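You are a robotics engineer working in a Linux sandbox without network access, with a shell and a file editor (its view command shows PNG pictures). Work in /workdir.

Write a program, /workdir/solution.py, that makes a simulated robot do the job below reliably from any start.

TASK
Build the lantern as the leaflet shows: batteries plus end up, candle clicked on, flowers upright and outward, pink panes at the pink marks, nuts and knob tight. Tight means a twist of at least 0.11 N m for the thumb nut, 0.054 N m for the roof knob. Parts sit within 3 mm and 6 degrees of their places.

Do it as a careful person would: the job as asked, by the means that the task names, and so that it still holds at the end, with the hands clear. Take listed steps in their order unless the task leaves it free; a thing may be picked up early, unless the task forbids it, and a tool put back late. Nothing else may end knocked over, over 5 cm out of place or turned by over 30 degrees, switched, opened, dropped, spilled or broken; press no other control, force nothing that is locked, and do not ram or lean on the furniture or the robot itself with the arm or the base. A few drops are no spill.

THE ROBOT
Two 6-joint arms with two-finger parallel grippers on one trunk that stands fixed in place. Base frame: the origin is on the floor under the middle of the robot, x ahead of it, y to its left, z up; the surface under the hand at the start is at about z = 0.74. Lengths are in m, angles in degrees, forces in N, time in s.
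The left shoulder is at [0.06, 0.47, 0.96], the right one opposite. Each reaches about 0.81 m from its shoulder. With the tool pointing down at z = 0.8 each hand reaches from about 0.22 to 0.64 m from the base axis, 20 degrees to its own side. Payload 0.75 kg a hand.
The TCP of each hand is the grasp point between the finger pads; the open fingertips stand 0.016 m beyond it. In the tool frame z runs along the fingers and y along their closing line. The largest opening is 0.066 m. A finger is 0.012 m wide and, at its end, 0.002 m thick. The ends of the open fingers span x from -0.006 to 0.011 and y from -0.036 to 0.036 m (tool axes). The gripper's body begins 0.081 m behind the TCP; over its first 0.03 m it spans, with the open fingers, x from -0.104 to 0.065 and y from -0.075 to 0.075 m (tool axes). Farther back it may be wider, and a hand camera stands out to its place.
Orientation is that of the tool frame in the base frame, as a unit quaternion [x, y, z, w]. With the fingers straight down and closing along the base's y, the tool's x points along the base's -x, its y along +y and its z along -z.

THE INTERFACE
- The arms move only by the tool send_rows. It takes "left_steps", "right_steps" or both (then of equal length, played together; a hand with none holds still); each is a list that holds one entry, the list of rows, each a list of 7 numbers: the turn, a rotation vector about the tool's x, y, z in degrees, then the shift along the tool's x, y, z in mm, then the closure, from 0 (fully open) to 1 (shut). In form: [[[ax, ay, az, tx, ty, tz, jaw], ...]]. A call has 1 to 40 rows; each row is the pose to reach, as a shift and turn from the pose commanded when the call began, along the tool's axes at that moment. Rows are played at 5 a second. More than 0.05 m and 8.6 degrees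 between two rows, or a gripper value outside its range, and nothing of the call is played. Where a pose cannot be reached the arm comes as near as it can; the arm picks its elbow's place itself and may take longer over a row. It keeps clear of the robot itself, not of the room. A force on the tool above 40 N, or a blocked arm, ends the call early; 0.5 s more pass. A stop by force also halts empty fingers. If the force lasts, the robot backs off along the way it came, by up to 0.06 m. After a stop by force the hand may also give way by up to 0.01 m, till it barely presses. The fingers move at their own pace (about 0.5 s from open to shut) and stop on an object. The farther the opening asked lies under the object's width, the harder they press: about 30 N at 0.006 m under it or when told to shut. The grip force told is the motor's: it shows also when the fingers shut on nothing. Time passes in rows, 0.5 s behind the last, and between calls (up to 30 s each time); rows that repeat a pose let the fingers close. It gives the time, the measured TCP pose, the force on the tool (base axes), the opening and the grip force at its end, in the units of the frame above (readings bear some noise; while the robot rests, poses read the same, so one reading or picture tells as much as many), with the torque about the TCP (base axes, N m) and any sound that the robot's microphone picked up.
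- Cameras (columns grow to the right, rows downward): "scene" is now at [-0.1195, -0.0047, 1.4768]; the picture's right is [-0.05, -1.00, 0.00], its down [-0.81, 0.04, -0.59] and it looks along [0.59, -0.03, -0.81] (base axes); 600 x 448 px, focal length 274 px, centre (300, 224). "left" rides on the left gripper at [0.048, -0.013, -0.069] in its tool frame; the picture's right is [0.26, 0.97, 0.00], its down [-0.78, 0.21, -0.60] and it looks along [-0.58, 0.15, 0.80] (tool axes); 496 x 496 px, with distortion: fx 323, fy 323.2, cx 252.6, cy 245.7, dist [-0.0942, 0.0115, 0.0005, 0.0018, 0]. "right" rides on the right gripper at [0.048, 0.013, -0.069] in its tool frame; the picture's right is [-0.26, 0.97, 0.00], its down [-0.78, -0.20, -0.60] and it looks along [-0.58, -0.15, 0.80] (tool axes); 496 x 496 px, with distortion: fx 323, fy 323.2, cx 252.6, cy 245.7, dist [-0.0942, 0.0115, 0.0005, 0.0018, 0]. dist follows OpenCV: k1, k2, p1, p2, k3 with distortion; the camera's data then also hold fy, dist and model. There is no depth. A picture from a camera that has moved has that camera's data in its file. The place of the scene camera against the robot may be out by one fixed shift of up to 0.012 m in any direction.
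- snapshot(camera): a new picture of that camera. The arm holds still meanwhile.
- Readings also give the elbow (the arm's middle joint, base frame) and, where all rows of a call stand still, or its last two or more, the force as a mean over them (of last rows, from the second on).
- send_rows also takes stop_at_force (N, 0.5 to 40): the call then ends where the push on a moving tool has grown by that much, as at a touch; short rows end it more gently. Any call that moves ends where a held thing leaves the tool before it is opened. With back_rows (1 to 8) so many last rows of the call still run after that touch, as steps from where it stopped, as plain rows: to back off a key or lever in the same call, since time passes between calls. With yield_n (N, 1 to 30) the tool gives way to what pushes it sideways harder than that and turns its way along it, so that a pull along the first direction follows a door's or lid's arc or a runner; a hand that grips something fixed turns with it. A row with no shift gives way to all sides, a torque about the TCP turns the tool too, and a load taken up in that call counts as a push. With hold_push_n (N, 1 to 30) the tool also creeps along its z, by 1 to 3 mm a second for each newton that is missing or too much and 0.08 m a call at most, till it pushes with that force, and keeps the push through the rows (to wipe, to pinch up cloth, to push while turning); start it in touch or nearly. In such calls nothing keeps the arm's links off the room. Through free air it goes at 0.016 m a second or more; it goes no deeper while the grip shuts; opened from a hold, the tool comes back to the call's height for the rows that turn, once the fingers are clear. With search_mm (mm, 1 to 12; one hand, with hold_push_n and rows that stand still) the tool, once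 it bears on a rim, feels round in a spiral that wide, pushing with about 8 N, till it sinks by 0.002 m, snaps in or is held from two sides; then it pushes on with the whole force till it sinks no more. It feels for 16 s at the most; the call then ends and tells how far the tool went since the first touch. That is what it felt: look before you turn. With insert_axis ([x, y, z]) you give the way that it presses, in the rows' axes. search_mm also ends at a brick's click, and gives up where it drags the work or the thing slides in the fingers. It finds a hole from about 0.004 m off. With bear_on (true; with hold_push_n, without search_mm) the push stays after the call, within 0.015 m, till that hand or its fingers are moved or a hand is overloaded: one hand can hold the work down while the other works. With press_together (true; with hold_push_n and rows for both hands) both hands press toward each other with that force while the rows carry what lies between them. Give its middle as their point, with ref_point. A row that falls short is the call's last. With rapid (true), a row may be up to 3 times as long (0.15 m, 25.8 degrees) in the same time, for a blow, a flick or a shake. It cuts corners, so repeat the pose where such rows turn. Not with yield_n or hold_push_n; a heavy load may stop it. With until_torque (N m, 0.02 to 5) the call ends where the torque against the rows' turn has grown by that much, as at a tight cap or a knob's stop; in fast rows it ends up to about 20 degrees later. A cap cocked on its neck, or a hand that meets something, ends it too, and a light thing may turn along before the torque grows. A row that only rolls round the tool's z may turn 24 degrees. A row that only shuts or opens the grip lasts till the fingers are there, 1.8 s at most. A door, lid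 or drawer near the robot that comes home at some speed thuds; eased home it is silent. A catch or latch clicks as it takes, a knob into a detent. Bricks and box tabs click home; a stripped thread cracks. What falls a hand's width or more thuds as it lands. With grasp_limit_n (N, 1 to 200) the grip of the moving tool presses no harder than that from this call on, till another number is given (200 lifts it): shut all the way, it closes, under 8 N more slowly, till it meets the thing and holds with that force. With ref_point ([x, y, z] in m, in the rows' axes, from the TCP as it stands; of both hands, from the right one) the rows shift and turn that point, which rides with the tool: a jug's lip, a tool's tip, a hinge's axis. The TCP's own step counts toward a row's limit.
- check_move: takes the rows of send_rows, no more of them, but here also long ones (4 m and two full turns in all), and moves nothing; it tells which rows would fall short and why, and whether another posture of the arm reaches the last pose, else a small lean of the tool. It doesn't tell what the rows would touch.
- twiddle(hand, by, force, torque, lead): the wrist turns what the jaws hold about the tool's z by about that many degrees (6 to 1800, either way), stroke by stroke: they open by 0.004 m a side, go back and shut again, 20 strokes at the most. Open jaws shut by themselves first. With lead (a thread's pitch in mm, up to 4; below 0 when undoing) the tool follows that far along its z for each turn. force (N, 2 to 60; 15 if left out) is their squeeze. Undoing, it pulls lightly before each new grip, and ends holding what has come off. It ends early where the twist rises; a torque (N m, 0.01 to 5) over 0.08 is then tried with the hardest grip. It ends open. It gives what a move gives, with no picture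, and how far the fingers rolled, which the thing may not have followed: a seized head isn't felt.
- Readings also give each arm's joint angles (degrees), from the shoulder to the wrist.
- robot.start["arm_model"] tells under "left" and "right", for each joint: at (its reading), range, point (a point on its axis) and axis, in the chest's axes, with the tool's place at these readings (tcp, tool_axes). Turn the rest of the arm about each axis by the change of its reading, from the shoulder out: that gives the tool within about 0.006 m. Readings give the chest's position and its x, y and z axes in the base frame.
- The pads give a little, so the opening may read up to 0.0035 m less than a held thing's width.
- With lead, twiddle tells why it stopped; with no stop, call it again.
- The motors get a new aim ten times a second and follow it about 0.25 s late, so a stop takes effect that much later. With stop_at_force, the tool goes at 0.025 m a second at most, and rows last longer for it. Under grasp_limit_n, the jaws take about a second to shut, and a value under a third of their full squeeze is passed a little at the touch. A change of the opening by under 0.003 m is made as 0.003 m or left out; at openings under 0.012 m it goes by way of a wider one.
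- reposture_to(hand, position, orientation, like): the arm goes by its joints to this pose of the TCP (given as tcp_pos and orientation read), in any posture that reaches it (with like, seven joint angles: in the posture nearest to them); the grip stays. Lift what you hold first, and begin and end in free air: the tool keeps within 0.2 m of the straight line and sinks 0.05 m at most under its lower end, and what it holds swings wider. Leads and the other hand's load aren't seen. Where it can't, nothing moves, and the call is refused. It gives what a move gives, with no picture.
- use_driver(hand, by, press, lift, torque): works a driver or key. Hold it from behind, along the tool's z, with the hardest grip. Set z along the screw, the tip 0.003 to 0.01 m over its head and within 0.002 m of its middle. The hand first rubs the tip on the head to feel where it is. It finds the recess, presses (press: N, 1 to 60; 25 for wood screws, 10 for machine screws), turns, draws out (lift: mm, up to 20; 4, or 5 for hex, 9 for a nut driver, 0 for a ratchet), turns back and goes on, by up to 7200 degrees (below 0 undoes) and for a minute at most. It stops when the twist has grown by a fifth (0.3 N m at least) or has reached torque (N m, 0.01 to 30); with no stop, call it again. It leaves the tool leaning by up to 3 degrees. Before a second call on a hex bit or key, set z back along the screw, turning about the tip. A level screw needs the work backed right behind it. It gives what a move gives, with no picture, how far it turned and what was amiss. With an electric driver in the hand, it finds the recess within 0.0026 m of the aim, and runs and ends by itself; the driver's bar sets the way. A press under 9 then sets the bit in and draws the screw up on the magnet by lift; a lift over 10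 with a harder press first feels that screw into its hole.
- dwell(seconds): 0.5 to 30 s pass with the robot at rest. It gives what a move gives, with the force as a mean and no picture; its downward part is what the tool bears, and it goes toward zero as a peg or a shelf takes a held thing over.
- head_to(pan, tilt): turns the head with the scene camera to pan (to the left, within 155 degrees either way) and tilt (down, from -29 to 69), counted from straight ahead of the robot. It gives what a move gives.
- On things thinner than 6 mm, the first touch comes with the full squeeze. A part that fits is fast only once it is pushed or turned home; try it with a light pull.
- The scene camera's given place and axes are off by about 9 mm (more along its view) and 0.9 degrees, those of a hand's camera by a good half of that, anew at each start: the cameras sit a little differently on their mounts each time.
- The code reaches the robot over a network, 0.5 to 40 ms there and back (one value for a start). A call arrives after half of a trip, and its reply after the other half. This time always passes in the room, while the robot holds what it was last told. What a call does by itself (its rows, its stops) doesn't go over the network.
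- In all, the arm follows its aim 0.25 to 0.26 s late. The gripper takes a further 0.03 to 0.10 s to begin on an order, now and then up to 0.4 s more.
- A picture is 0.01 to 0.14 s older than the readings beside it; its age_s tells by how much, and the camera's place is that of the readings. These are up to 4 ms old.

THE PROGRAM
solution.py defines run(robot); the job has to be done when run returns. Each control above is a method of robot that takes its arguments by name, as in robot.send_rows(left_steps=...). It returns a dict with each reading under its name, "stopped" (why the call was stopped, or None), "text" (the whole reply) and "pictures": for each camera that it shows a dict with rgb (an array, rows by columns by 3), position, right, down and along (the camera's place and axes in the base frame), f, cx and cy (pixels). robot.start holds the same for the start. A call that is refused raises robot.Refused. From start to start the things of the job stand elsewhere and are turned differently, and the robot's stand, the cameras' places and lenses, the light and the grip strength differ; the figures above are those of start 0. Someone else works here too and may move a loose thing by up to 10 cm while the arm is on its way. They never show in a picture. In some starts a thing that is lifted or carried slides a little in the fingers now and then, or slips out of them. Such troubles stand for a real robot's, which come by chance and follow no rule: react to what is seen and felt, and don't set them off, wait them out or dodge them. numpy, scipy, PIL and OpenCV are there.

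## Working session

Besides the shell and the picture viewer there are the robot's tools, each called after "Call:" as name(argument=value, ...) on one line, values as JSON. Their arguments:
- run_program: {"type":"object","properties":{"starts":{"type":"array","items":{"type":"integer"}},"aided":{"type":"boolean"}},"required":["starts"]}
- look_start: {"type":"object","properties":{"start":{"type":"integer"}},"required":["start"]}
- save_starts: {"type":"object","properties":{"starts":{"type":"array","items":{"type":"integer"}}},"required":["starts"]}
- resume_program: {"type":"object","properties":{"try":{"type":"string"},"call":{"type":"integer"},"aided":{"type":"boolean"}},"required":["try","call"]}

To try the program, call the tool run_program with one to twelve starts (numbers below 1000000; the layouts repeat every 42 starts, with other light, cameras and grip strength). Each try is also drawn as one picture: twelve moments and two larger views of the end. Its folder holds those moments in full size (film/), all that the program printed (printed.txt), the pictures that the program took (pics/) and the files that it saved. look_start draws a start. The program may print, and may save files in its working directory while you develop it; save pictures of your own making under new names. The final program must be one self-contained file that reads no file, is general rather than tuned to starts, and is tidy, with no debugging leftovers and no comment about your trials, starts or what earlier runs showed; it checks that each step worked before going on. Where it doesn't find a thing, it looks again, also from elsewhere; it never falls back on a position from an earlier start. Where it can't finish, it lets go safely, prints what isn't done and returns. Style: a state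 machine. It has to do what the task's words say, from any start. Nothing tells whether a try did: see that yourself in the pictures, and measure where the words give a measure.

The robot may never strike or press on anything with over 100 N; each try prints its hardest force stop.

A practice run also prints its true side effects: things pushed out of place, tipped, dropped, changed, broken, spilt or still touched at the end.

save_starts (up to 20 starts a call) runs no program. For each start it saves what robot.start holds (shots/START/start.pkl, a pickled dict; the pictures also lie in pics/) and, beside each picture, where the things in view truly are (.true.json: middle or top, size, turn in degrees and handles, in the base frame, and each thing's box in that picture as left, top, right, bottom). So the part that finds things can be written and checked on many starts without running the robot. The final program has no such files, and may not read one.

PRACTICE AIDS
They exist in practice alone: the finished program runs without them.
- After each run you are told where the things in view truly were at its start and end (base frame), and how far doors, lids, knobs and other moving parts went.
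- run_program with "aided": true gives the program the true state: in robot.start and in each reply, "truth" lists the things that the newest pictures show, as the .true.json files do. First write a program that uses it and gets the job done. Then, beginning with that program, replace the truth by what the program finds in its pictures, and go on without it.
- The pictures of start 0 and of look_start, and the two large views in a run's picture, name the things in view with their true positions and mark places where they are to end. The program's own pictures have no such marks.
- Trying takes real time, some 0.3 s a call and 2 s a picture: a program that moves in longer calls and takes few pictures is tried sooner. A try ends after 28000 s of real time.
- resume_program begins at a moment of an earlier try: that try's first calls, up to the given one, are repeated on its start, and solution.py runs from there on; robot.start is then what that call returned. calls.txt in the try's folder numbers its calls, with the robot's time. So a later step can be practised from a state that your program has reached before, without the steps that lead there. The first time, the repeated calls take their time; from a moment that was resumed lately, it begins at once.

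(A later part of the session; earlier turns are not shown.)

Call:
run_program(starts=[4], aided=true)

```text
start 4: the program crashed; ended at 226 s after 122 calls; force stops 0; side effects: lan post0 is still touched; picture: runs/016_start4/film.png
truly, at the start (base frame, m): battery holder middle [0.405, -0.15, 0.774], turned -90.0 degrees; battery middle [0.605, -0.13, 0.765], turned 124.0 degrees; battery middle [0.415, -0.339, 0.776], turned -174.0 degrees; corner post middle [0.545, 0.15, 0.811], turned -90.0 degrees; corner post middle [0.545, 0.21, 0.811], turned -90.0 degrees; corner post middle [0.545, 0.27, 0.811], turned -90.0 degrees; corner post middle [0.545, 0.33, 0.811], turned -90.0 degrees; pink flower pane middle [0.553, -0.18, 0.807], turned -90.0 degrees; blue flower pane middle [0.553, -0.31, 0.807], turned -90.0 degrees; pink flower pane middle [0.483, -0.18, 0.807], turned -90.0 degrees; blue flower pane middle [0.483, -0.31, 0.807], turned -90.0 degrees; top frame middle [0.39, 0.3, 0.768], turned -90.0 degrees; lantern roof middle [0.312, 0.159, 0.778], turned -95.0 degrees; candle middle [0.405, -0.245, 0.793], turned 90.0 degrees; thumb nut middle [0.326, -0.091, 0.757], turned -140.0 degrees; thumb nut middle [0.261, -0.213, 0.746], turned 106.0 degrees
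truly, at the end (base frame, m): battery holder middle [0.479, 0.0, 0.79], turned 90.0 degrees; corner post middle [0.529, 0.05, 0.977], turned -90.0 degrees; corner post middle [0.545, 0.21, 0.811], turned -90.0 degrees; corner post middle [0.545, 0.27, 0.811], turned -90.0 degrees; corner post middle [0.545, 0.33, 0.811], turned -90.0 degrees; pink flower pane middle [0.552, -0.18, 0.807], turned -90.0 degrees; blue flower pane middle [0.553, -0.31, 0.807], turned -90.0 degrees; pink flower pane middle [0.483, -0.18, 0.807], turned -90.0 degrees; blue flower pane middle [0.483, -0.31, 0.807], turned -90.0 degrees; top frame middle [0.39, 0.3, 0.768], turned -90.0 degrees; lantern roof middle [0.312, 0.159, 0.778], turned -95.0 degrees; candle middle [0.479, 0.0, 0.819], turned 166.0 degrees; thumb nut middle [0.326, -0.091, 0.757], turned -140.0 degrees; thumb nut middle [0.261, -0.213, 0.746], turned 106.0 degrees; thumb nut middle [0.318, -0.276, 0.757], turned -95.0 degrees; thumb nut middle [0.262, -0.328, 0.746], turned 171.0 degrees
-0.34 -0.59 -0.23 -0.16]
  approach miss [ 0.43  0.5  -0.62]
  gap 12.6 of 14.0 32.6
  in hand 0.69 [-1.19 -0.14  0.31 -0.35 -0.75  0.1 ] [{False: None, True: None}] [ 0.47 -0.39 -0.03]
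battery place call 69 fit 10 1.25
  in hand 0.59 [-0.41  0.05 -2.61 -0.52  0.61  0.18] [{False: None, True: 0.83}, {False: 0.73, True: 0.68}] [ 0.29 -0.3  -0.02]
  hover miss [0.13 0.38 5.21] [-1.82 -1.67 -0.  ]
  entered [ 0.4  -1.13  4.5 ]
  entered [-1.75 -1.62 -6.45]
  down [ 1.81  0.96 24.76]
  seated 0.86 [ 0.02 -0.06 -0.95 -0.38  0.91  0.  ] base [-0.16  0.39  0.01]
  truth [(array([ 1., 10., 50.]), 0)]
candle pick call 84 fit 12 1.41
  before grasp 0.63 [-0.24 -0.05 -0.03  0.23  0.04  0.  ]
  approach miss [-0.32  0.97 -0.65]
  gap 53.3 of 54.0 32.8
  in hand 0.7 [-0.47 -0.02  0.27  0.02 -0.04 -0.06] [{False: None, True: None}] [-0.16  0.39  0.01]
candle place call 93 fit 14 1.07
  in hand 0.49 [ 0.78  0.27  0.78 -0.06  0.04  0.05] [{False: None, True: 0.65}, {False: None, True: 0.71}] [-0.13  0.19 -0.01]
  hover miss [-0.66  0.22  3.01] [-0.97  1.11  0.  ]
  entered [-1.49  0.55 -6.97]
  down [-0.33  1.17  0.31]
  press 8 [ 0.27 -0.43 -0.22] [ 0.7 -0.2 11.9]
   !! call 104 heard: snap
  press 14 [ 0.32 -1.33 -1.17] [ 1.5  1.9 17.3]
  seated 0.52 [ 0.67  0.68 -0.38  0.25 -0.34  0.  ] base [-0.51 -0.55 -0.1 ]
  truth [(array([-1.,  0., 68.]), 0)]
corner post pick call 109 fit 16 0.61
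  before grasp 0.91 [ 0.13 -0.26 -0.74  0.02  0.01  0.23]
  approach miss [ 0.39 -0.41 -1.5 ]
  gap 21.1 of 22.0 33.0
  in hand 0.64 [-0.32  0.24  0.23 -0.29 -0.13  0.29] [{False: None, True: None}] [-0.51 -0.53 -0.14]
corner post place call 120 fit 18 0.44
Traceback (most recent call last):
  File "solution.py", line 39, in run
    sk.place(part,goal,x)
    ~~~~~~~~^^^^^^^^^^^^^
  File "/workdir/src/s70_skills.py", line 112, in place
    side = eyes.watch(other, mouth - 0.2 * (mouth[2] - 60) * UP, np.vstack([rim, eyes.base_marks()]), 30,
  File "/workdir/src/s57_eyes.py", line 122, in watch
    self.cell.go(arm, q)
    ~~~~~~~~~~~~^^^^^^^^
  File "/workdir/src/s55_cell.py", line 86, in go
    raise Trouble(f"no free way for the {arm.hand} arm")
s50_arm.Trouble: no free way for the right arm
```

```bash
cd /workdir; ls; wc -l src/*.py dev/*.py solution.py
```

```text
dev
old
pics
runs
shots
solution.py
src
start0
v
   135 src/s00_head.py
    97 src/s10_kinematics.py
   138 src/s20_shape.py
   235 src/s25_parts.py
   186 src/s30_vision.py
   175 src/s50_arm.py
   102 src/s55_cell.py
   133 src/s57_eyes.py
   222 src/s60_plan.py
   161 src/s70_skills.py
    17 dev/cam.py
     1 dev/config.py
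    73 dev/ex.py
    26 dev/feas.py
    15 dev/fitarm0.py
    12 dev/fitarm1.py
    42 dev/fitcal.py
    90 dev/fitfinger.py
    82 dev/fitkit.py
     6 dev/fits.py
    18 dev/gripview.py
    65 dev/harness.py
    54 dev/kin.py
    39 dev/meas.py
    21 dev/plantest.py
    14 dev/replay.py
    10 dev/show.py
    37 dev/sol_seq1.py
    27 dev/stiff.py
     6 dev/t.py
    13 dev/t2.py
    46 solution.py
  2298 total
```

```bash
cd /workdir; cat src/s00_head.py src/s10_kinematics.py src/s20_shape.py
```

```text
"""Builds the flower lantern with two arms.

Lengths are in mm and angles in radians. Poses are 4x4 matrices in the kit's frame: its origin is
on the mat under the middle of the lantern's base, x points away from the robot and z up.
"""
import itertools

import cv2
import numpy as np
from scipy.spatial import ConvexHull
from scipy.spatial.transform import Rotation

cv2.setNumThreads(1)
DEG = np.pi / 180
UP = np.array([0.0, 0.0, 1.0])
HANDS = ("left", "right")


# ---------------------------------------------------------------- rigid motions

def rot_about(axis, a):
    """Rotation matrices about a coordinate axis, for one angle or an array of them."""
    i, j = (axis + 1) % 3, (axis + 2) % 3
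    R = np.zeros(np.shape(a) + (3, 3))
    R[..., axis, axis] = 1
    R[..., i, i] = R[..., j, j] = np.cos(a)
    R[..., j, i] = np.sin(a)
    R[..., i, j] = -R[..., j, i]
    return R


def rot_x(a):
    return rot_about(0, a)


def rot_y(a):
    return rot_about(1, a)


def rot_z(a):
    return rot_about(2, a)


def rot_exp(w):
    return cv2.Rodrigues(np.asarray(w, float))[0]


def rot_log(R):
    v = 0.5 * np.array([R[2, 1] - R[1, 2], R[0, 2] - R[2, 0], R[1, 0] - R[0, 1]])
    s, c = np.linalg.norm(v), 0.5 * (np.trace(R) - 1)
    if c < -0.9:
        return Rotation.from_matrix(R).as_rotvec()
    return v if s < 1e-9 else v * np.arctan2(s, c) / s


def pose(p=(0, 0, 0), R=np.eye(3)):
    T = np.zeros(np.broadcast_shapes(np.shape(p)[:-1], np.shape(R)[:-2]) + (4, 4))
    T[..., :3, :3], T[..., :3, 3], T[..., 3, 3] = R, p, 1
    return T


def inverse(T):
    return np.linalg.inv(T)


def apply(T, points):
    """Points (or one point) moved by a pose; a stack of poses gives a stack of results."""
    if T.ndim == 2:
        return np.asarray(points) @ T[:3, :3].T + T[:3, 3]
    return np.atleast_2d(points) @ np.swapaxes(T[..., :3, :3], -1, -2) + T[..., None, :3, 3]


def shifted(T, d):
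    return pose(T[..., :3, 3] + d, T[..., :3, :3])


def nudged(T, x):
    """T shifted by x[:3] and turned by x[3:] about its own origin, both in the parent's axes."""
    return pose(T[:3, 3] + x[:3], rot_exp(x[3:]) @ T[:3, :3])


def offset(A, B):
    """The x with nudged(B, x) == A."""
    return np.r_[A[:3, 3] - B[:3, 3], rot_log(A[:3, :3] @ B[:3, :3].T)]


def lever(d):
    """Takes a nudge about one point to the same nudge about a point d farther on."""
    J = np.eye(6)
    J[:3, 3:] = np.cross(np.eye(3), d).T
    return J


def turned(R):
    """Takes a nudge into axes turned by R."""
    return np.kron(np.eye(2), R)


def length(v):
    return np.linalg.norm(v, axis=-1)


def unit(v):
    return v / (length(v)[..., None] + 1e-12)


def wrap(a, period=2 * np.pi):
    return (a + period / 2) % period - period / 2


def angle_between(a, b):
    return np.arccos(np.clip(np.sum(unit(a) * unit(b), -1), -1, 1))


def turn_onto(a, b):
    """The least rotation that takes the direction a to b."""
    axis = np.cross(a, b)
    if length(axis) < 1e-9:
        axis = np.cross(a, [0.3, 0.8, 0.5])
    return rot_exp(unit(axis) * angle_between(a, b))


def aimed(heading, pitch, roll=0.0):
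    """Tool axes: from straight down, leant by pitch toward heading and rolled about the fingers."""
    return rot_z(heading) @ rot_y(-pitch) @ rot_z(roll) @ np.diag([-1.0, 1.0, -1.0])


def combinations(*lists):
    """Every choice of one value from each list, as one flat array per list."""
    return [a.ravel() for a in np.meshgrid(*lists, indexing="ij")]


def spread(shift, turn):
    """A 6x6 covariance from standard deviations in mm and degrees (numbers or triples)."""
    return np.diag(np.r_[np.broadcast_to(shift, 3), np.broadcast_to(turn, 3) * DEG] ** 2)
from s00_head import *


# ---------------------------------------------------------------- kinematics and its calibration

SHOULDER = {"left": np.array([60.0, 470, 960]), "right": np.array([60.0, -470, 960])}
UPPER_ARM, FOREARM, HAND = np.array([59.55, 0, 300]), 300.0, 199.8
FLANGE_TO_TOOL = np.array([[0, 0, 1.0], [0, 1, 0], [-1, 0, 0]])
JOINT_LOW = np.array([-120, -95, 26, -166, 12, -166]) * DEG
JOINT_HIGH = np.array([120, 66, 165, 166, 119, 166]) * DEG


def forward(q):
    """Tool pose in the shoulder's frame, and a point on and the axis of each joint."""
    q = np.asarray(q)
    R1 = rot_z(q[..., 0])
    R3 = R1 @ rot_y(q[..., 1] + q[..., 2] - np.pi / 2)
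    R4 = R3 @ rot_x(q[..., 3])
    R6 = R4 @ rot_y(q[..., 4]) @ rot_x(q[..., 5])
    elbow = R1 @ rot_y(q[..., 1]) @ UPPER_ARM
    wrist = elbow + FOREARM * R3[..., 0]
    points = np.stack([0 * elbow, 0 * elbow, elbow, wrist, wrist, wrist], -2)
    axes = np.stack([R1[..., 2], R1[..., 1], R1[..., 1], R3[..., 0], R4[..., 1], R6[..., 0]], -2)
    return pose(wrist + HAND * R6[..., 0], R6 @ FLANGE_TO_TOOL), points, axes


def backward(T):
    """Joint angles for tool poses in the shoulder's frame, with the wrist bent down; NaN out of reach."""
    R6 = T[..., :3, :3] @ FLANGE_TO_TOOL.T
    wrist = T[..., :3, 3] - HAND * R6[..., 0]
    upper, slant = length(UPPER_ARM), np.arctan2(UPPER_ARM[0], UPPER_ARM[2])
    c = (length(wrist) ** 2 - upper ** 2 - FOREARM ** 2) / (2 * upper * FOREARM)
    bend = np.arccos(np.where(np.abs(c) <= 1, c, np.nan))
    q1 = np.arctan2(wrist[..., 1], wrist[..., 0])
    q2 = np.arctan2(length(wrist[..., :2]), wrist[..., 2]) - np.arctan2(FOREARM * np.sin(bend), upper + FOREARM * c) - slant
    M = np.swapaxes(rot_z(q1) @ rot_y(q2 + bend + slant - np.pi / 2), -1, -2) @ R6
    return np.stack([q1, q2, bend + slant, np.arctan2(M[..., 1, 0], -M[..., 2, 0]),
                     np.arccos(np.clip(M[..., 0, 0], -1, 1)), np.arctan2(M[..., 0, 1], M[..., 0, 2])], -1)


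def joint_room(q):
    """How far postures lie within the joints' working ranges; negative outside."""
    return np.nan_to_num(np.minimum(q - JOINT_LOW, JOINT_HIGH - q).min(-1), nan=-9)


def camera_mount(hand):
    side = 1 if hand == "left" else -1
    axes = np.array([[side * 0.2563, 0.9666, 0], [-0.7757, side * 0.2052, -0.5967], [-0.5766, side * 0.153, 0.8025]])
    u, _, vt = np.linalg.svd(axes.T)
    return pose([47.8, -side * 12.7, -69.3], u @ vt)


class Calibration:
    """Where an arm and its camera truly are for given joint readings.

    Its 18 unknowns are the shoulder's pose, the joints' zeros and the camera's place on the tool.
    """

    DOUBT = np.r_[14, 14, 3, np.array([0.6, 0.6, 1, 1.3, 0.7, 0.4, 3.5, 1.6, 2.2]) * DEG, 4.5, 3.5, 5, np.full(3, 0.35 * DEG)]

    def __init__(self, hand, kit):
        self.shoulder, self.zero, self.mount = inverse(kit) @ pose(SHOULDER[hand]), np.zeros(6), camera_mount(hand)

    def adjust(self, x):
        self.shoulder, self.zero, self.mount = nudged(self.shoulder, x[:6]), self.zero + x[6:12], nudged(self.mount, x[12:])

    def tool(self, q):
        return self.shoulder @ forward(q + self.zero)[0]

    def joints(self, T):
        return backward(inverse(self.shoulder) @ T) - self.zero

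    def camera(self, q):
        return self.tool(q) @ self.mount

    def forearm(self, q):
        """The pose of the elbow, with x along the forearm."""
        _, points, axes = forward(q + self.zero)
        along, across = axes[..., 3, :], axes[..., 2, :]
        return self.shoulder @ pose(points[..., 2, :], np.stack([along, across, np.cross(along, across)], -1))

    def skeleton(self, q):
        """Shoulder, elbow, wrist and the root of the fingers."""
        T, points, _ = forward(q + self.zero)
        line = np.concatenate([points[..., 1:4, :], (T[..., :3, 3] - 90 * T[..., :3, 2])[..., None, :]], -2)
        return apply(self.shoulder, line)

    def by_joints(self, q, point):
        """How the joints nudge the hand about a point."""
        _, points, axes = forward(q + self.zero)
        points, axes = apply(self.shoulder, points), axes @ self.shoulder[:3, :3].T
        return np.c_[np.cross(axes, point - points), axes].T

    def slopes(self, q):
        """How the unknowns nudge the camera."""
        eye = self.camera(q)[:3, 3]
        return np.c_[lever(eye - self.shoulder[:3, 3]), self.by_joints(q, eye), turned(self.tool(q)[:3, :3])]
from s10_kinematics import *


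# ---------------------------------------------------------------- shapes

def square(x, y, z, dx, dy):
    return np.array([(x + i * dx / 2, y + j * dy / 2, z) for i, j in ((-1, -1), (1, -1), (1, 1), (-1, 1))], float)


def ring(x, y, z, r, n):
    a = np.linspace(0, 2 * np.pi, n, endpoint=False)
    return np.c_[x + r * np.cos(a), y + r * np.sin(a), z + 0 * a]


def cuboid(xs, ys, zs):
    return np.array(list(itertools.product(xs, ys, zs)), float)


class Shape:
    """A rigid thing as convex solids (to hide and to hit) and edges (to be seen)."""

    def __init__(self, step=2.0):
        self.step = step
        self.solids, self.rounds = [], []
        self.points, self.tangents = np.zeros((0, 3)), np.zeros((0, 3))
        self.skin = np.zeros((0, 3), np.float32)

    def solid(self, corners, spacing=5.0):
        """Adds a convex solid; points along its sharp ridges join the skin that may touch other things."""
        corners = np.asarray(corners, float)
        hull = ConvexHull(corners)
        planes = np.unique(hull.equations.round(5), axis=0)
        skin = [corners]
        for face, others, normal in zip(hull.simplices, hull.neighbors, hull.equations[:, :3]):
            for k, other in enumerate(others):
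                a, b = sorted(np.delete(face, k))
                if normal @ hull.equations[other, :3] < 0.99:
                    n = int(length(corners[a] - corners[b]) / spacing)
                    skin.append(np.linspace(corners[a], corners[b], n + 2)[1:-1])
        skin = np.unique(np.vstack(skin).round(2), axis=0).astype(np.float32)
        middle = (corners.min(0) + corners.max(0)) / 2
        self.solids.append((planes.astype(np.float32), skin, middle, length(corners - middle).max()))
        self.skin = np.vstack([self.skin, skin])

    def edge(self, points, tangents):
        self.points = np.vstack([self.points, points])
        self.tangents = np.vstack([self.tangents, tangents])

    def line(self, a, b):
        a, b = np.asarray(a, float), np.asarray(b, float)
        n = max(2, round(length(b - a) / self.step))
        self.edge(np.linspace(a, b, n + 2)[1:-1], np.tile(unit(b - a), (n, 1)))

    def loop(self, corners):
        for a, b in zip(corners, np.roll(corners, -1, axis=0)):
            self.line(a, b)

    def circle(self, x, y, z, r):
        points = ring(x, y, z, r, max(12, int(2 * np.pi * r / self.step)))
        self.edge(points, np.cross(UP, points - (x, y, z)) / r)

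    def box(self, x, y, z0, z1, dx, dy, edges=True):
        low, high = square(x, y, z0, dx, dy), square(x, y, z1, dx, dy)
        self.solid(np.vstack([low, high]))
        if edges:
            self.loop(low)
            self.loop(high)
            for a, b in zip(low, high):
                self.line(a, b)

    def barrel(self, x, y, z0, z1, r0, r1=None, rims=(True, True), outline=True):
        r1 = r0 if r1 is None else r1
        n = 6 if max(r0, r1) < 5 else 10 if max(r0, r1) < 15 else 16
        self.solid(np.vstack([ring(x, y, z0, r0, n), ring(x, y, z1, r1, n)]), 8.0)
        for show, r, z in zip(rims, (r0, r1), (z0, z1)):
            if show:
                self.circle(x, y, z, r)
        if outline:
            self.rounds.append((x, y, z0, z1, r0, r1))

    def edges_from(self, eye):
        """All edge samples, with the outlines of round solids as seen from eye."""
        points, tangents = [self.points], [self.tangents]
        for x, y, z0, z1, r0, r1 in self.rounds:
            d = np.hypot(eye[0] - x, eye[1] - y)
            r_eye = r0 + (r1 - r0) * (eye[2] - z0) / (z1 - z0)
            if abs(r_eye) >= d:
                continue
            n = max(2, int(np.hypot(z1 - z0, r1 - r0) / self.step))
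            for side in (-1, 1):
                a = np.arctan2(eye[1] - y, eye[0] - x) + side * np.arccos(r_eye / d)
                low, high = (np.array([x + r * np.cos(a), y + r * np.sin(a), z]) for r, z in ((r0, z0), (r1, z1)))
                points.append(np.linspace(low, high, n + 2)[1:-1])
                tangents.append(np.tile(unit(high - low), (n, 1)))
        return np.vstack(points), np.vstack(tangents)

    def hides(self, eye, points, slack=0.15):
        """Which points lie behind one of the solids, but for one that houses the eye; all in the shape's frame."""
        hidden = np.zeros(len(points), bool)
        rays = points - eye
        sights = unit(rays)
        for planes, _, middle, radius in self.solids:
            d = middle - eye
            near = np.flatnonzero(~hidden & (d @ d - np.maximum(sights @ d, 0) ** 2 < (radius + 2) ** 2))
            start = planes[:, :3] @ eye + planes[:, 3] + slack
            if len(near) and start.max() > 12:
                rate = rays[near] @ planes[:, :3].T
                t = -start / np.where(np.abs(rate) < 1e-9, 1e-9, rate)
                hidden[near] = np.maximum(np.where(rate < 0, t, 0).max(1), 0) < np.minimum(np.where(rate >= 0, t, 1).min(1), 1)
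        return hidden


def depth_of(points, planes, T):
    """For each pose in T: how near the points, moved by it, come to the convex solid with these planes."""
    moved = (planes @ T).astype(np.float32)
    return (moved[..., :3] @ points.T + moved[..., 3:]).max(1).min(1)


def clearance(shape, poses, things, enough=25.0):
    """The least gap between the shape, at each of the poses, and the things [(shape, pose)]; at most enough."""
    poses = np.reshape(poses, (-1, 4, 4))
    gap = np.full(len(poses), enough)
    middles = apply(poses, np.array([s[2] for s in shape.solids]))
    radii = np.array([s[3] for s in shape.solids])
    for other, place in things:
        theirs = apply(place, np.array([s[2] for s in other.solids]))
        rough = length(middles[:, :, None] - theirs) - radii[:, None] - np.array([s[3] for s in other.solids])
        if rough.min() >= enough:
            continue
        T = inverse(place) @ poses
        back = inverse(T)
        for i, j in zip(*np.nonzero(rough.min(0) < enough)):
            mine, solid = shape.solids[i], other.solids[j]
            k = np.flatnonzero((rough[:, i, j] < gap) & (gap > -1))
            k = k[(apply(T[k], mine[2])[:, 0] @ solid[0][:, :3].T + solid[0][:, 3]).max(1) - mine[3] < gap[k]]
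            if len(k):
                gap[k] = np.minimum.reduce([gap[k], depth_of(mine[1], solid[0], T[k]), depth_of(solid[1], mine[0], back[k])])
    return gap
```

```bash
cd /workdir; cat src/s25_parts.py src/s30_vision.py
```

```text
from s20_shape import *


# ---------------------------------------------------------------- the grippers and the kit

FINGERTIP = 15.7
WIDEST = 66.0
TABLE = -11.0
DECK = 21.6
POCKET = DECK - 6
ROD_TOP = 152.7
RODS = [(50.0, 50.0), (50.0, -50.0), (-50.0, 50.0), (-50.0, -50.0)]
MAT = (-205.0, 115.0, -409.0, 390.0)
BORE = 9.5
PAD = np.array([3.3, 0, 9.5])
GRIPPERS = {}


def gripper_shape(hand, gap):
    """The gripper's solids in the tool's frame."""
    key = hand, round(gap * 5) / 5
    if key not in GRIPPERS:
        if len(GRIPPERS) > 80:
            GRIPPERS.clear()
        shape = GRIPPERS[key] = Shape()
        for side in (-1, 1):
            def finger(points):
                return (np.array(points, float) + (0, key[1] / 2, 0)) * (1, side, 1)
            shape.solid(finger([(x, y, FINGERTIP) for x in (-1.7, 8.3) for y in (0, 1.8)]
                               + [(x, y, -51) for x in (-26, 21.5) for y in (6.6, 31)]))
            shape.solid(finger(np.vstack([cuboid((-28, 23), (6.6, 31), (-51, -56)), cuboid((-17, 17), (2, 28), (-82,))])), 7)
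        side = -1 if hand == "left" else 1
        shape.solid(cuboid((-16, 16), (-75, 75), (-104, -81)), 7)
        shape.solid(cuboid((-24, 24), (-32, 32), (-215, -104)), 10)
        shape.solid([(x, y, z) for x, z in ((-104, -86), (-104, -116), (-70, -95), (-24, -122), (-24, -145), (-70, -134))
                     for y in (-23, 23)], 8)
        shape.solid([(x, side * y, z) for x, z in ((16, -88), (46, -69), (65, -80), (65, -90), (50, -102), (16, -102))
                     for y in (0, 27)], 8)
    return GRIPPERS[key]


def finger_edges(gap):
    """The edges of the fingers that their own camera sees."""
    shape = Shape()
    a, b, c, apex = (-1.62, -0.08, 15.6), (8.2, 0.04, 15.8), (8.2, 1.71, 15.8), (1.9, 1.86, -1.84)
    for side in (-1, 1):
        for ends in ((a, b), (a, (-20.14, 5.06, -36.1)), (b, (18.09, 5.55, -36.1)), (c, (18.51, 24.72, -36.1)),
                     (apex, (8.63, 5.32, -36.1)), (apex, (-10.28, 5.17, -36.1))):
            shape.line(*(np.array(ends) + (0, gap / 2, 0)) * (1, side, 1))
    return shape


def forearm_shape():
    shape = Shape()
    shape.solid(cuboid((0, FOREARM), (-34, 34), (-28, 28)), 15)
    return shape


def base_shape():
    """The lantern's base with its pockets, pink marks and rods."""
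    shape = Shape(3.0)
    shape.box(0, 0, 0, DECK, 150, 150)
    shape.loop(square(0, 0, DECK, 25, 43))
    for side in (-1, 1):
        shape.loop(square(side * 67, 0, DECK + 0.2, 10, 50))
    for x, y in RODS:
        shape.loop(square(x, y, DECK, 23.4, 23.4))
        shape.barrel(x, y, DECK, ROD_TOP - 1.5, 2.95, rims=(False, False))
        shape.circle(x, y, ROD_TOP, 1.9)
    return shape


def racks_shape():
    """What is fixed to the mat, and the mat's outline."""
    shape = Shape(2.5)
    shape.box(-150, 0, 0, 13.5, 30, 84)
    for side in (-1, 1):
        shape.circle(-150, side * 25, 13.5, 7.7)
        shape.box(-90, 300 + side * 51.5, 0, 14, 94, 17, edges=False)
    for x, y in itertools.product((3, 73), (-180, -310)):
        shape.box(x, y, 0, 17, 20, 70, edges=False)
    shape.step = 6.0
    shape.loop(square((MAT[0] + MAT[1]) / 2, (MAT[2] + MAT[3]) / 2, 0, MAT[1] - MAT[0], MAT[3] - MAT[2]))
    return shape


def ground_shape():
    shape = Shape()
    shape.solid(cuboid(MAT[:2], MAT[2:], (TABLE, 0)), 1e3)
    shape.solid(cuboid((-500, 500), (-900, 900), (TABLE - 200, TABLE)), 1e4)
    return shape


def holder_shape():
    shape = Shape(1.5)
    shape.box(0, 0, 0, 6, 21.5, 40.5)
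    shape.barrel(0, 0, 6, 9, 27, outline=False)
    shape.box(0, 0, 9, 45.8, 21.8, 40.8)
    for y in (-BORE, BORE):
        shape.circle(0, y, 45.8, 7.8)
    return shape


def battery_shape():
    shape = Shape(1.2)
    shape.barrel(0, 0, 0, 49, 7)
    shape.circle(0, 0, 35, 7)
    return shape


def candle_shape():
    shape = Shape()
    shape.barrel(0, 0, 0, 63.3, 27)
    shape.barrel(0, 0, 63.3, 66, 27, 23.7, rims=(False, True), outline=False)
    shape.barrel(0, 0, 71, 85, 4.4, 0.8, rims=(False, False))
    return shape


def post_shape():
    shape = Shape()
    shape.box(0, 0, 0, 120, 22, 22, edges=False)
    outline = np.vstack([apply(pose(R=rot_z(k * np.pi / 2)), [(11, -11, 0), (11, -2.4, 0), (6, -2.4, 0), (6, 2.4, 0), (11, 2.4, 0)])
                         for k in range(4)])
    for z in (0, 120):
        shape.loop(outline + (0, 0, z))
        shape.circle(0, 0, z, 3.6)
    shape.step = 4.0
    for corner in outline[::5]:
        shape.line(corner, corner + (0, 0, 120))
    return shape


def pane_shape():
    """The flowers are on the face toward -x."""
    shape = Shape(3.0)
    shape.box(0, 0, 0, 113, 3, 87)
    return shape


def frame_shape():
    shape = Shape(3.0)
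    for k, outline in itertools.product(range(4), ([(36, -15), (36, 15), (66, 15), (66, -15)], [(36, 15), (15, 36), (15, 66), (66, 66), (66, 15)])):
        shape.solid(apply(pose(R=rot_z(k * np.pi / 2)), [(x, y, z) for x, y in outline for z in (0, 6)]), 8)
    for z in (0, 6):
        shape.loop(square(0, 0, z, 132, 132))
        shape.circle(0, 0, z, 36)
        for x, y in RODS:
            shape.circle(x, y, z, 3.6)
    return shape


def nut_shape():
    shape = Shape(1.2)
    shape.barrel(0, 0, 0, 2.5, 7, rims=(True, False))
    shape.barrel(0, 0, 2.5, 12, 11.3)
    for z in (0, 12):
        shape.circle(0, 0, z, 3)
    return shape


def roof_shape():
    shape = Shape()
    shape.barrel(0, 0, 0, 5.6, 35, rims=(True, False), outline=False)
    shape.barrel(0, 0, 5.6, 7.8, 46, outline=False)
    shape.barrel(0, 0, 7.8, 27.8, 46, 13.7, rims=(False, False))
    shape.barrel(0, 0, 27.8, 45.6, 13.7)
    shape.barrel(0, 0, 45.6, 54, 2.9, rims=(False, False))
    return shape


def knob_shape():
    shape = Shape(1.2)
    shape.barrel(0, 0, 0, 12, 13)
    shape.barrel(0, 0, 12, 19, 12, 5, rims=(False, False), outline=False)
    return shape


class Kind:
    """A kind of part: its shape, how often it repeats about its z axis, and the ways to hold it."""

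    def __init__(self, name, shape, turns, middle):
        self.name, self.shape, self.turns, self.middle = name, shape, turns, np.array([0, 0, middle])
        self.tools, self.widths, self.costs = np.zeros((0, 4, 4)), np.zeros(0), np.zeros(0)
        low = shape.skin[shape.skin[:, 2] < 0.1]
        self.foot = low[[np.argmax(low @ (np.cos(a), np.sin(a), 0)) for a in (np.arange(4) + 0.4) * np.pi / 2]].astype(float)

    def hold(self, width, points, pitches, heading=0, cost=0.0, axes=np.eye(3)):
        """Adds the grips that have the pads at one of the points and leave the rest of the part alone."""
        k, pitch, roll = combinations(range(len(points)), np.array(pitches) * DEG, (0, np.pi))
        R = axes @ aimed(heading * DEG, pitch, roll)
        tools = pose(np.array(points)[k] - R @ PAD, R)
        tools = tools[clearance(gripper_shape("left", width + 6), tools, [(self.shape, np.eye(4))], 3.0) > 1.5]
        lever_arm = length(apply(tools, PAD)[:, 0, :2])
        self.tools = np.vstack([self.tools, tools])
        self.widths = np.r_[self.widths, np.full(len(tools), width)]
        self.costs = np.r_[self.costs, cost + 0.01 * lever_arm]
        return self

    def variants(self, T):
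        """The poses that look the same as T; for a round part the first has its y axis level."""
        first = np.arctan2(T[2, 1], T[2, 0]) if self.turns > 4 and T[2, 2] < 0.999 else 0
        return T @ pose(R=rot_z(first + np.arange(self.turns) * 2 * np.pi / self.turns))


def on_axis(*heights):
    return [(0, 0, z) for z in heights]


ROUND = 24
FOREARM_SHAPE = forearm_shape()
BASE = Kind("base", base_shape(), 2, 11)
HOLDER = (Kind("battery holder", holder_shape(), 2, 23)
          .hold(21.8, [(0, y, z) for y in (0, -8) for z in (30, 37)], range(-30, 91, 10), 90)
          .hold(40.8, on_axis(30, 37), range(0, 91, 10), 0))
BATTERY = Kind("battery", battery_shape(), ROUND, 25).hold(14, on_axis(40), range(0, 131, 10)).hold(14, on_axis(25, 12), range(60, 181, 15), cost=0.5)
CANDLE = Kind("candle", candle_shape(), ROUND, 35).hold(54, on_axis(52, 40), range(0, 131, 10)).hold(54, on_axis(15), range(90, 181, 15), cost=0.5)
POST = Kind("corner post", post_shape(), 4, 60).hold(22, on_axis(108, 90), range(0, 101, 10)).hold(22, on_axis(60, 25), range(45, 136, 15), cost=0.3)
PANES = [Kind(f"{colour} pane", pane_shape(), 1, 56).hold(3, [(0, y, 103) for y in (-20, 0, 20)], range(-90, 91, 10), 90)
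         .hold(3, [(0, y, z) for y in (-30, 30) for z in (80, 45)], range(-105, 106, 15), 90, 0.3) for colour in ("pink", "blue")]
FRAME = Kind("top frame", frame_shape(), 4, 3).hold(30, [(-51, 0, 3)], range(-50, 51, 10), 90)
NUT = Kind("thumb nut", nut_shape(), ROUND, 7).hold(22.6, on_axis(10), range(0, 61, 10)).hold(22.6, on_axis(7), range(75, 181, 15), cost=0.5)
ROOF = Kind("roof", roof_shape(), ROUND, 15).hold(27.4, on_axis(39), range(0, 71, 10))
KNOB = Kind("roof knob", knob_shape(), ROUND, 9).hold(26, on_axis(9), range(0, 61, 10)).hold(26, on_axis(7), range(75, 181, 15), cost=0.5)


class Part:
    """One loose part: where it was last seen (None if lost), and whether it has been built in."""

    def __init__(self, kind, T):
        self.kind, self.shape, self.pose = kind, kind.shape, T
        self.built = kind is BASE

    @property
    def middle(self):
        return apply(self.pose, self.kind.middle)
from s25_parts import *


# ---------------------------------------------------------------- pictures and edge fitting

class Picture:
    """One camera picture with its lens, and the edge maps that fits are scored on."""

    def __init__(self, data):
        self.rgb = np.ascontiguousarray(data["rgb"])
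        self.size = np.array(self.rgb.shape[1::-1])
        self.focal = np.array([data["f"], data.get("fy", data["f"])], float)
        self.centre = np.array([data["cx"], data["cy"]], float)
        self.dist = np.array(data.get("dist", np.zeros(5)), float)
        u, _, vt = np.linalg.svd(np.array([data["right"], data["down"], data["along"]]).T)
        self.told = pose(1000 * np.array(data["position"]), u @ vt)
        self.smooth = cv2.GaussianBlur(self.rgb.astype(np.float32), (0, 0), 0.7)
        self.gx, self.gy = (cv2.Sobel(self.smooth, -1, i, 1 - i, ksize=3) / 8 for i in (1, 0))
        level = cv2.blur(self.smooth.mean(2), (5, 5))
        self.floor = 1.0 + 1.5 * float(np.median(np.abs(self.gx))) + 0.012 * level
        self.maps = {}

    def project(self, Q):
        """Pixels of points given in the camera's frame."""
        z = np.maximum(Q[..., 2], 1.0)
        x, y = Q[..., 0] / z, Q[..., 1] / z
        k1, k2, p1, p2, k3 = self.dist
        r2 = np.minimum(x * x + y * y, 2.5)
        g = 1 + r2 * (k1 + r2 * (k2 + r2 * k3))
        return self.centre + self.focal * np.stack([x * g + 2 * p1 * x * y + p2 * (r2 + 2 * x * x),
                                                    y * g + p1 * (r2 + 2 * y * y) + 2 * p2 * x * y], -1)

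    def rays(self, pixels):
        K = np.array([[self.focal[0], 0, self.centre[0]], [0, self.focal[1], self.centre[1]], [0, 0, 1]])
        flat = cv2.undistortPointsIter(np.asarray(pixels, float).reshape(-1, 1, 2), K, self.dist, None, None, (3, 20, 1e-9))
        return unit(np.c_[flat[:, 0], np.ones(len(flat))])

    def inside(self, Q, margin=3):
        uv = self.project(Q)
        return (Q[..., 2] > 15) & (uv > margin).all(-1) & (uv < self.size - 1 - margin).all(-1)

    def sample(self, image, uv):
        uv = np.asarray(uv, np.float32)
        return cv2.remap(image, uv[..., 0], uv[..., 1], cv2.INTER_LINEAR, borderMode=cv2.BORDER_REPLICATE)

    def edge_map(self, reach):
        """For 8 directions: how well an edge of that direction passes within reach pixels."""
        if 0 not in self.maps:
            maps = []
            for a in np.arange(8) * np.pi / 8:
                c, s = np.float32(np.cos(a)), np.float32(np.sin(a))
                across, along = (np.sqrt((g * g).mean(2)) for g in (self.gx * c + self.gy * s, self.gy * c - self.gx * s))
                m = np.maximum(across - 1.2 * along, 0) / self.floor
                maps.append(m * m / (1 + m * m))
            self.maps[0] = np.array(maps, np.float32)
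        if reach not in self.maps:
            disc = cv2.getStructuringElement(cv2.MORPH_ELLIPSE, (2 * reach + 1,) * 2)
            wide = [cv2.GaussianBlur(cv2.dilate(m, disc), (0, 0), 0.3 + 0.6 * reach) for m in self.maps[0]]
            self.maps[reach] = np.array([m - 0.6 * cv2.blur(m, (8 * reach + 9,) * 2) for m in wide])
        return self.maps[reach]

    def find_edges(self, uv, normal, reach):
        """The offset along each normal to the best edge nearby, and that edge's weight."""
        steps = np.arange(-np.ceil(reach) - 1, np.ceil(reach) + 1.25, 0.5)
        tangent = normal @ [[0, 1], [-1, 0]]
        at = uv[:, None] + steps[None, :, None] * normal[:, None]
        gx, gy = (sum(self.sample(g, at + k * tangent[:, None]) for k in (-1.2, 0, 1.2)) / 3 for g in (self.gx, self.gy))
        across = np.sqrt(((gx * normal[:, None, :1] + gy * normal[:, None, 1:]) ** 2).mean(2))
        along = np.sqrt(((gx * tangent[:, None, :1] + gy * tangent[:, None, 1:]) ** 2).mean(2))
        strength = np.maximum(across - 1.2 * along, 0)[:, 1:-1] / self.sample(self.floor, at)[:, 1:-1]
        before, here, after = across[:, :-2], across[:, 1:-1], across[:, 2:]
        weight = np.where((here >= before) & (here > after), strength ** 2 / (1 + strength ** 2), 0)
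        merit = weight * (1 + strength) ** 0.3 * np.exp(-0.5 * (steps[1:-1] / (0.6 * reach)) ** 2)
        i, k = np.arange(len(uv)), merit.argmax(1)
        fine = 0.25 * (before[i, k] - after[i, k]) / np.minimum(before[i, k] - 2 * here[i, k] + after[i, k], -1e-6)
        return steps[1:-1][k] + np.clip(fine, -0.25, 0.25), weight[i, k]


class Fit:
    """Fits the pose of a rigid group of shapes to the edges of one or more pictures.

    views: (picture, camera pose, [(shape, pose) that may hide the group]) in one common frame.
    group: [(shape, pose in the group's frame)].
    """

    def __init__(self, views, group):
        self.views, self.group = views, group

    def visible(self, T, limit=900):
        """For each view the edge samples in sight: points and tangents in the group's frame."""
        found = []
        for picture, camera, others in self.views:
            M = inverse(camera) @ T
            eye = inverse(M)[:3, 3]
            parts = [(A, *shape.edges_from(apply(inverse(A), eye))) for shape, A in self.group]
            P = np.vstack([apply(A, p) for A, p, _ in parts])
            D = np.vstack([d @ A[:3, :3].T for A, _, d in parts])
            sight = P - eye
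            span = np.linalg.norm(np.cross(unit(sight), D), axis=1)
            keep = np.flatnonzero(picture.inside(apply(M, P)) & (span > 0.2))
            if len(keep) > 3 * limit:
                keep = keep[np.linspace(0, len(keep) - 1, 3 * limit).astype(int)]
            for shape, A in self.group:
                keep = keep[~shape.hides(apply(inverse(A), eye), apply(inverse(A), P[keep]))]
            for shape, A in others:
                B = inverse(A) @ T
                keep = keep[~shape.hides(apply(B, eye), apply(B, P[keep] - 1.5 * unit(sight[keep])), -0.6)]
            if len(keep) > limit:
                keep = keep[np.linspace(0, len(keep) - 1, limit).astype(int)]
            found.append((P[keep], D[keep]))
        return found

    def linearise(self, T, seen):
        """For each view: pixels, edge normals and d(pixel)/d(nudge of T)."""
        out = []
        for (picture, camera, _), (P, D) in zip(self.views, seen):
            R = camera[:3, :3]
            arm = P @ T[:3, :3].T
            Q = (arm + T[:3, 3] - camera[:3, 3]) @ R
            uv = picture.project(Q)
            slope = np.stack([(picture.project(Q + 0.01 * R[k]) - uv) / 0.01 for k in range(3)], -1)
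            tangent = unit(np.einsum("nij,nj->ni", slope, D @ T[:3, :3].T))
            out.append((uv, tangent @ [[0, 1], [-1, 0]], np.concatenate([slope, np.cross(arm[:, None], slope)], -1)))
        return out

    def search(self, T, cov, keep=4, budget=2500):
        """Poses within about 2.5 sigma of T where many edges of the right direction lie."""
        lines = self.linearise(T, self.visible(T, 160))
        if sum(len(uv) for uv, _, _ in lines) < 12:
            return [T], 1.0
        values, vectors = np.linalg.eigh(cov)
        root = vectors * np.sqrt(np.maximum(values, 0))
        effect = np.vstack([np.einsum("ni,nij->nj", n, J) for _, n, J in lines]) @ root
        _, sizes, axes = np.linalg.svd(effect / np.sqrt(len(effect)), full_matrices=False)
        step = 1.3
        while np.prod(2 * np.floor(2.5 * sizes / step) + 1) > 2 * budget:
            step *= 1.15
        counts = np.floor(2.5 * sizes / step).astype(int)
        if not counts.any():
            return [T], 1.0
        grid = np.array(list(itertools.product(*[np.arange(-c, c + 1) * step / (s + 1e-9) for c, s in zip(counts, sizes)])))
        grid = grid[(grid ** 2).sum(1) < 10]
        moves = grid @ axes @ root.T
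        score = -0.004 * (grid ** 2).sum(1)
        for (picture, _, _), (uv, normal, J) in zip(self.views, lines):
            at = np.rint(uv + (moves @ J.reshape(-1, 6).T).reshape(len(moves), -1, 2)).astype(int)
            at = np.clip(at, 0, picture.size - 1)
            direction = np.rint(np.arctan2(normal[:, 1], normal[:, 0]) * 8 / np.pi).astype(int) % 8
            score += picture.edge_map(int(np.clip(round(0.6 * step), 1, 4)))[direction, at[..., 1], at[..., 0]].sum(1) / len(effect)
        best = []
        while len(best) < keep and score.max() > -1:
            k = score.argmax()
            best.append(nudged(T, moves[k]))
            score[np.linalg.norm((grid - grid[k]) * sizes, axis=1) < 2.1 * step] = -2
        return best, step

    def refine(self, T, prior, cov, reaches):
        """Returns the pose, the information that the pictures gave, and the share of edges found."""
        stiffness = np.linalg.inv(cov)
        info, share, count = np.zeros((6, 6)), 0.0, 0
        for n, reach in enumerate(reaches):
            if n % 3 == 0:
                seen = self.visible(T)
                count = sum(len(P) for P, _ in seen)
                if count < 12:
                    return T, np.zeros((6, 6)), 0.0, count
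            rows = [(np.einsum("ni,nij->nj", normal, J), *view[0].find_edges(uv, normal, reach))
                    for view, (uv, normal, J) in zip(self.views, self.linearise(T, seen)) if len(uv)]
            A, gap, weight = (np.concatenate(part) for part in zip(*rows))
            trust = 4.0 * min(1.0, 60 / count)
            x, away = np.zeros(6), offset(T, prior)
            for _ in range(4):
                w = weight / (1 + ((gap - A @ x) / (0.3 * reach)) ** 2) ** 2
                info = trust * (A.T * w) @ A
                x = np.linalg.solve(info + stiffness, trust * (A.T * w) @ gap - stiffness @ away)
            T = nudged(T, x)
            share = float((weight * np.exp(-0.5 * ((gap - A @ x) / 0.7) ** 2)).mean())
        return T, info, share, count

    def solve(self, prior, cov, keep=4):
        """Searches round the prior and refines; returns (pose, information, share, count)."""
        starts, step = self.search(prior, cov, keep)
        rough = [self.refine(T, prior, cov, (max(3, 1.5 * step), max(3, step), 2.5)) for T in starts]
        stiffness = np.linalg.inv(cov)
        T = max(rough, key=lambda r: r[2] - 0.002 * offset(r[0], prior) @ stiffness @ offset(r[0], prior))[0]
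        return self.refine(T, prior, cov, (2.5, 2, 2, 1.6, 1.6))
```

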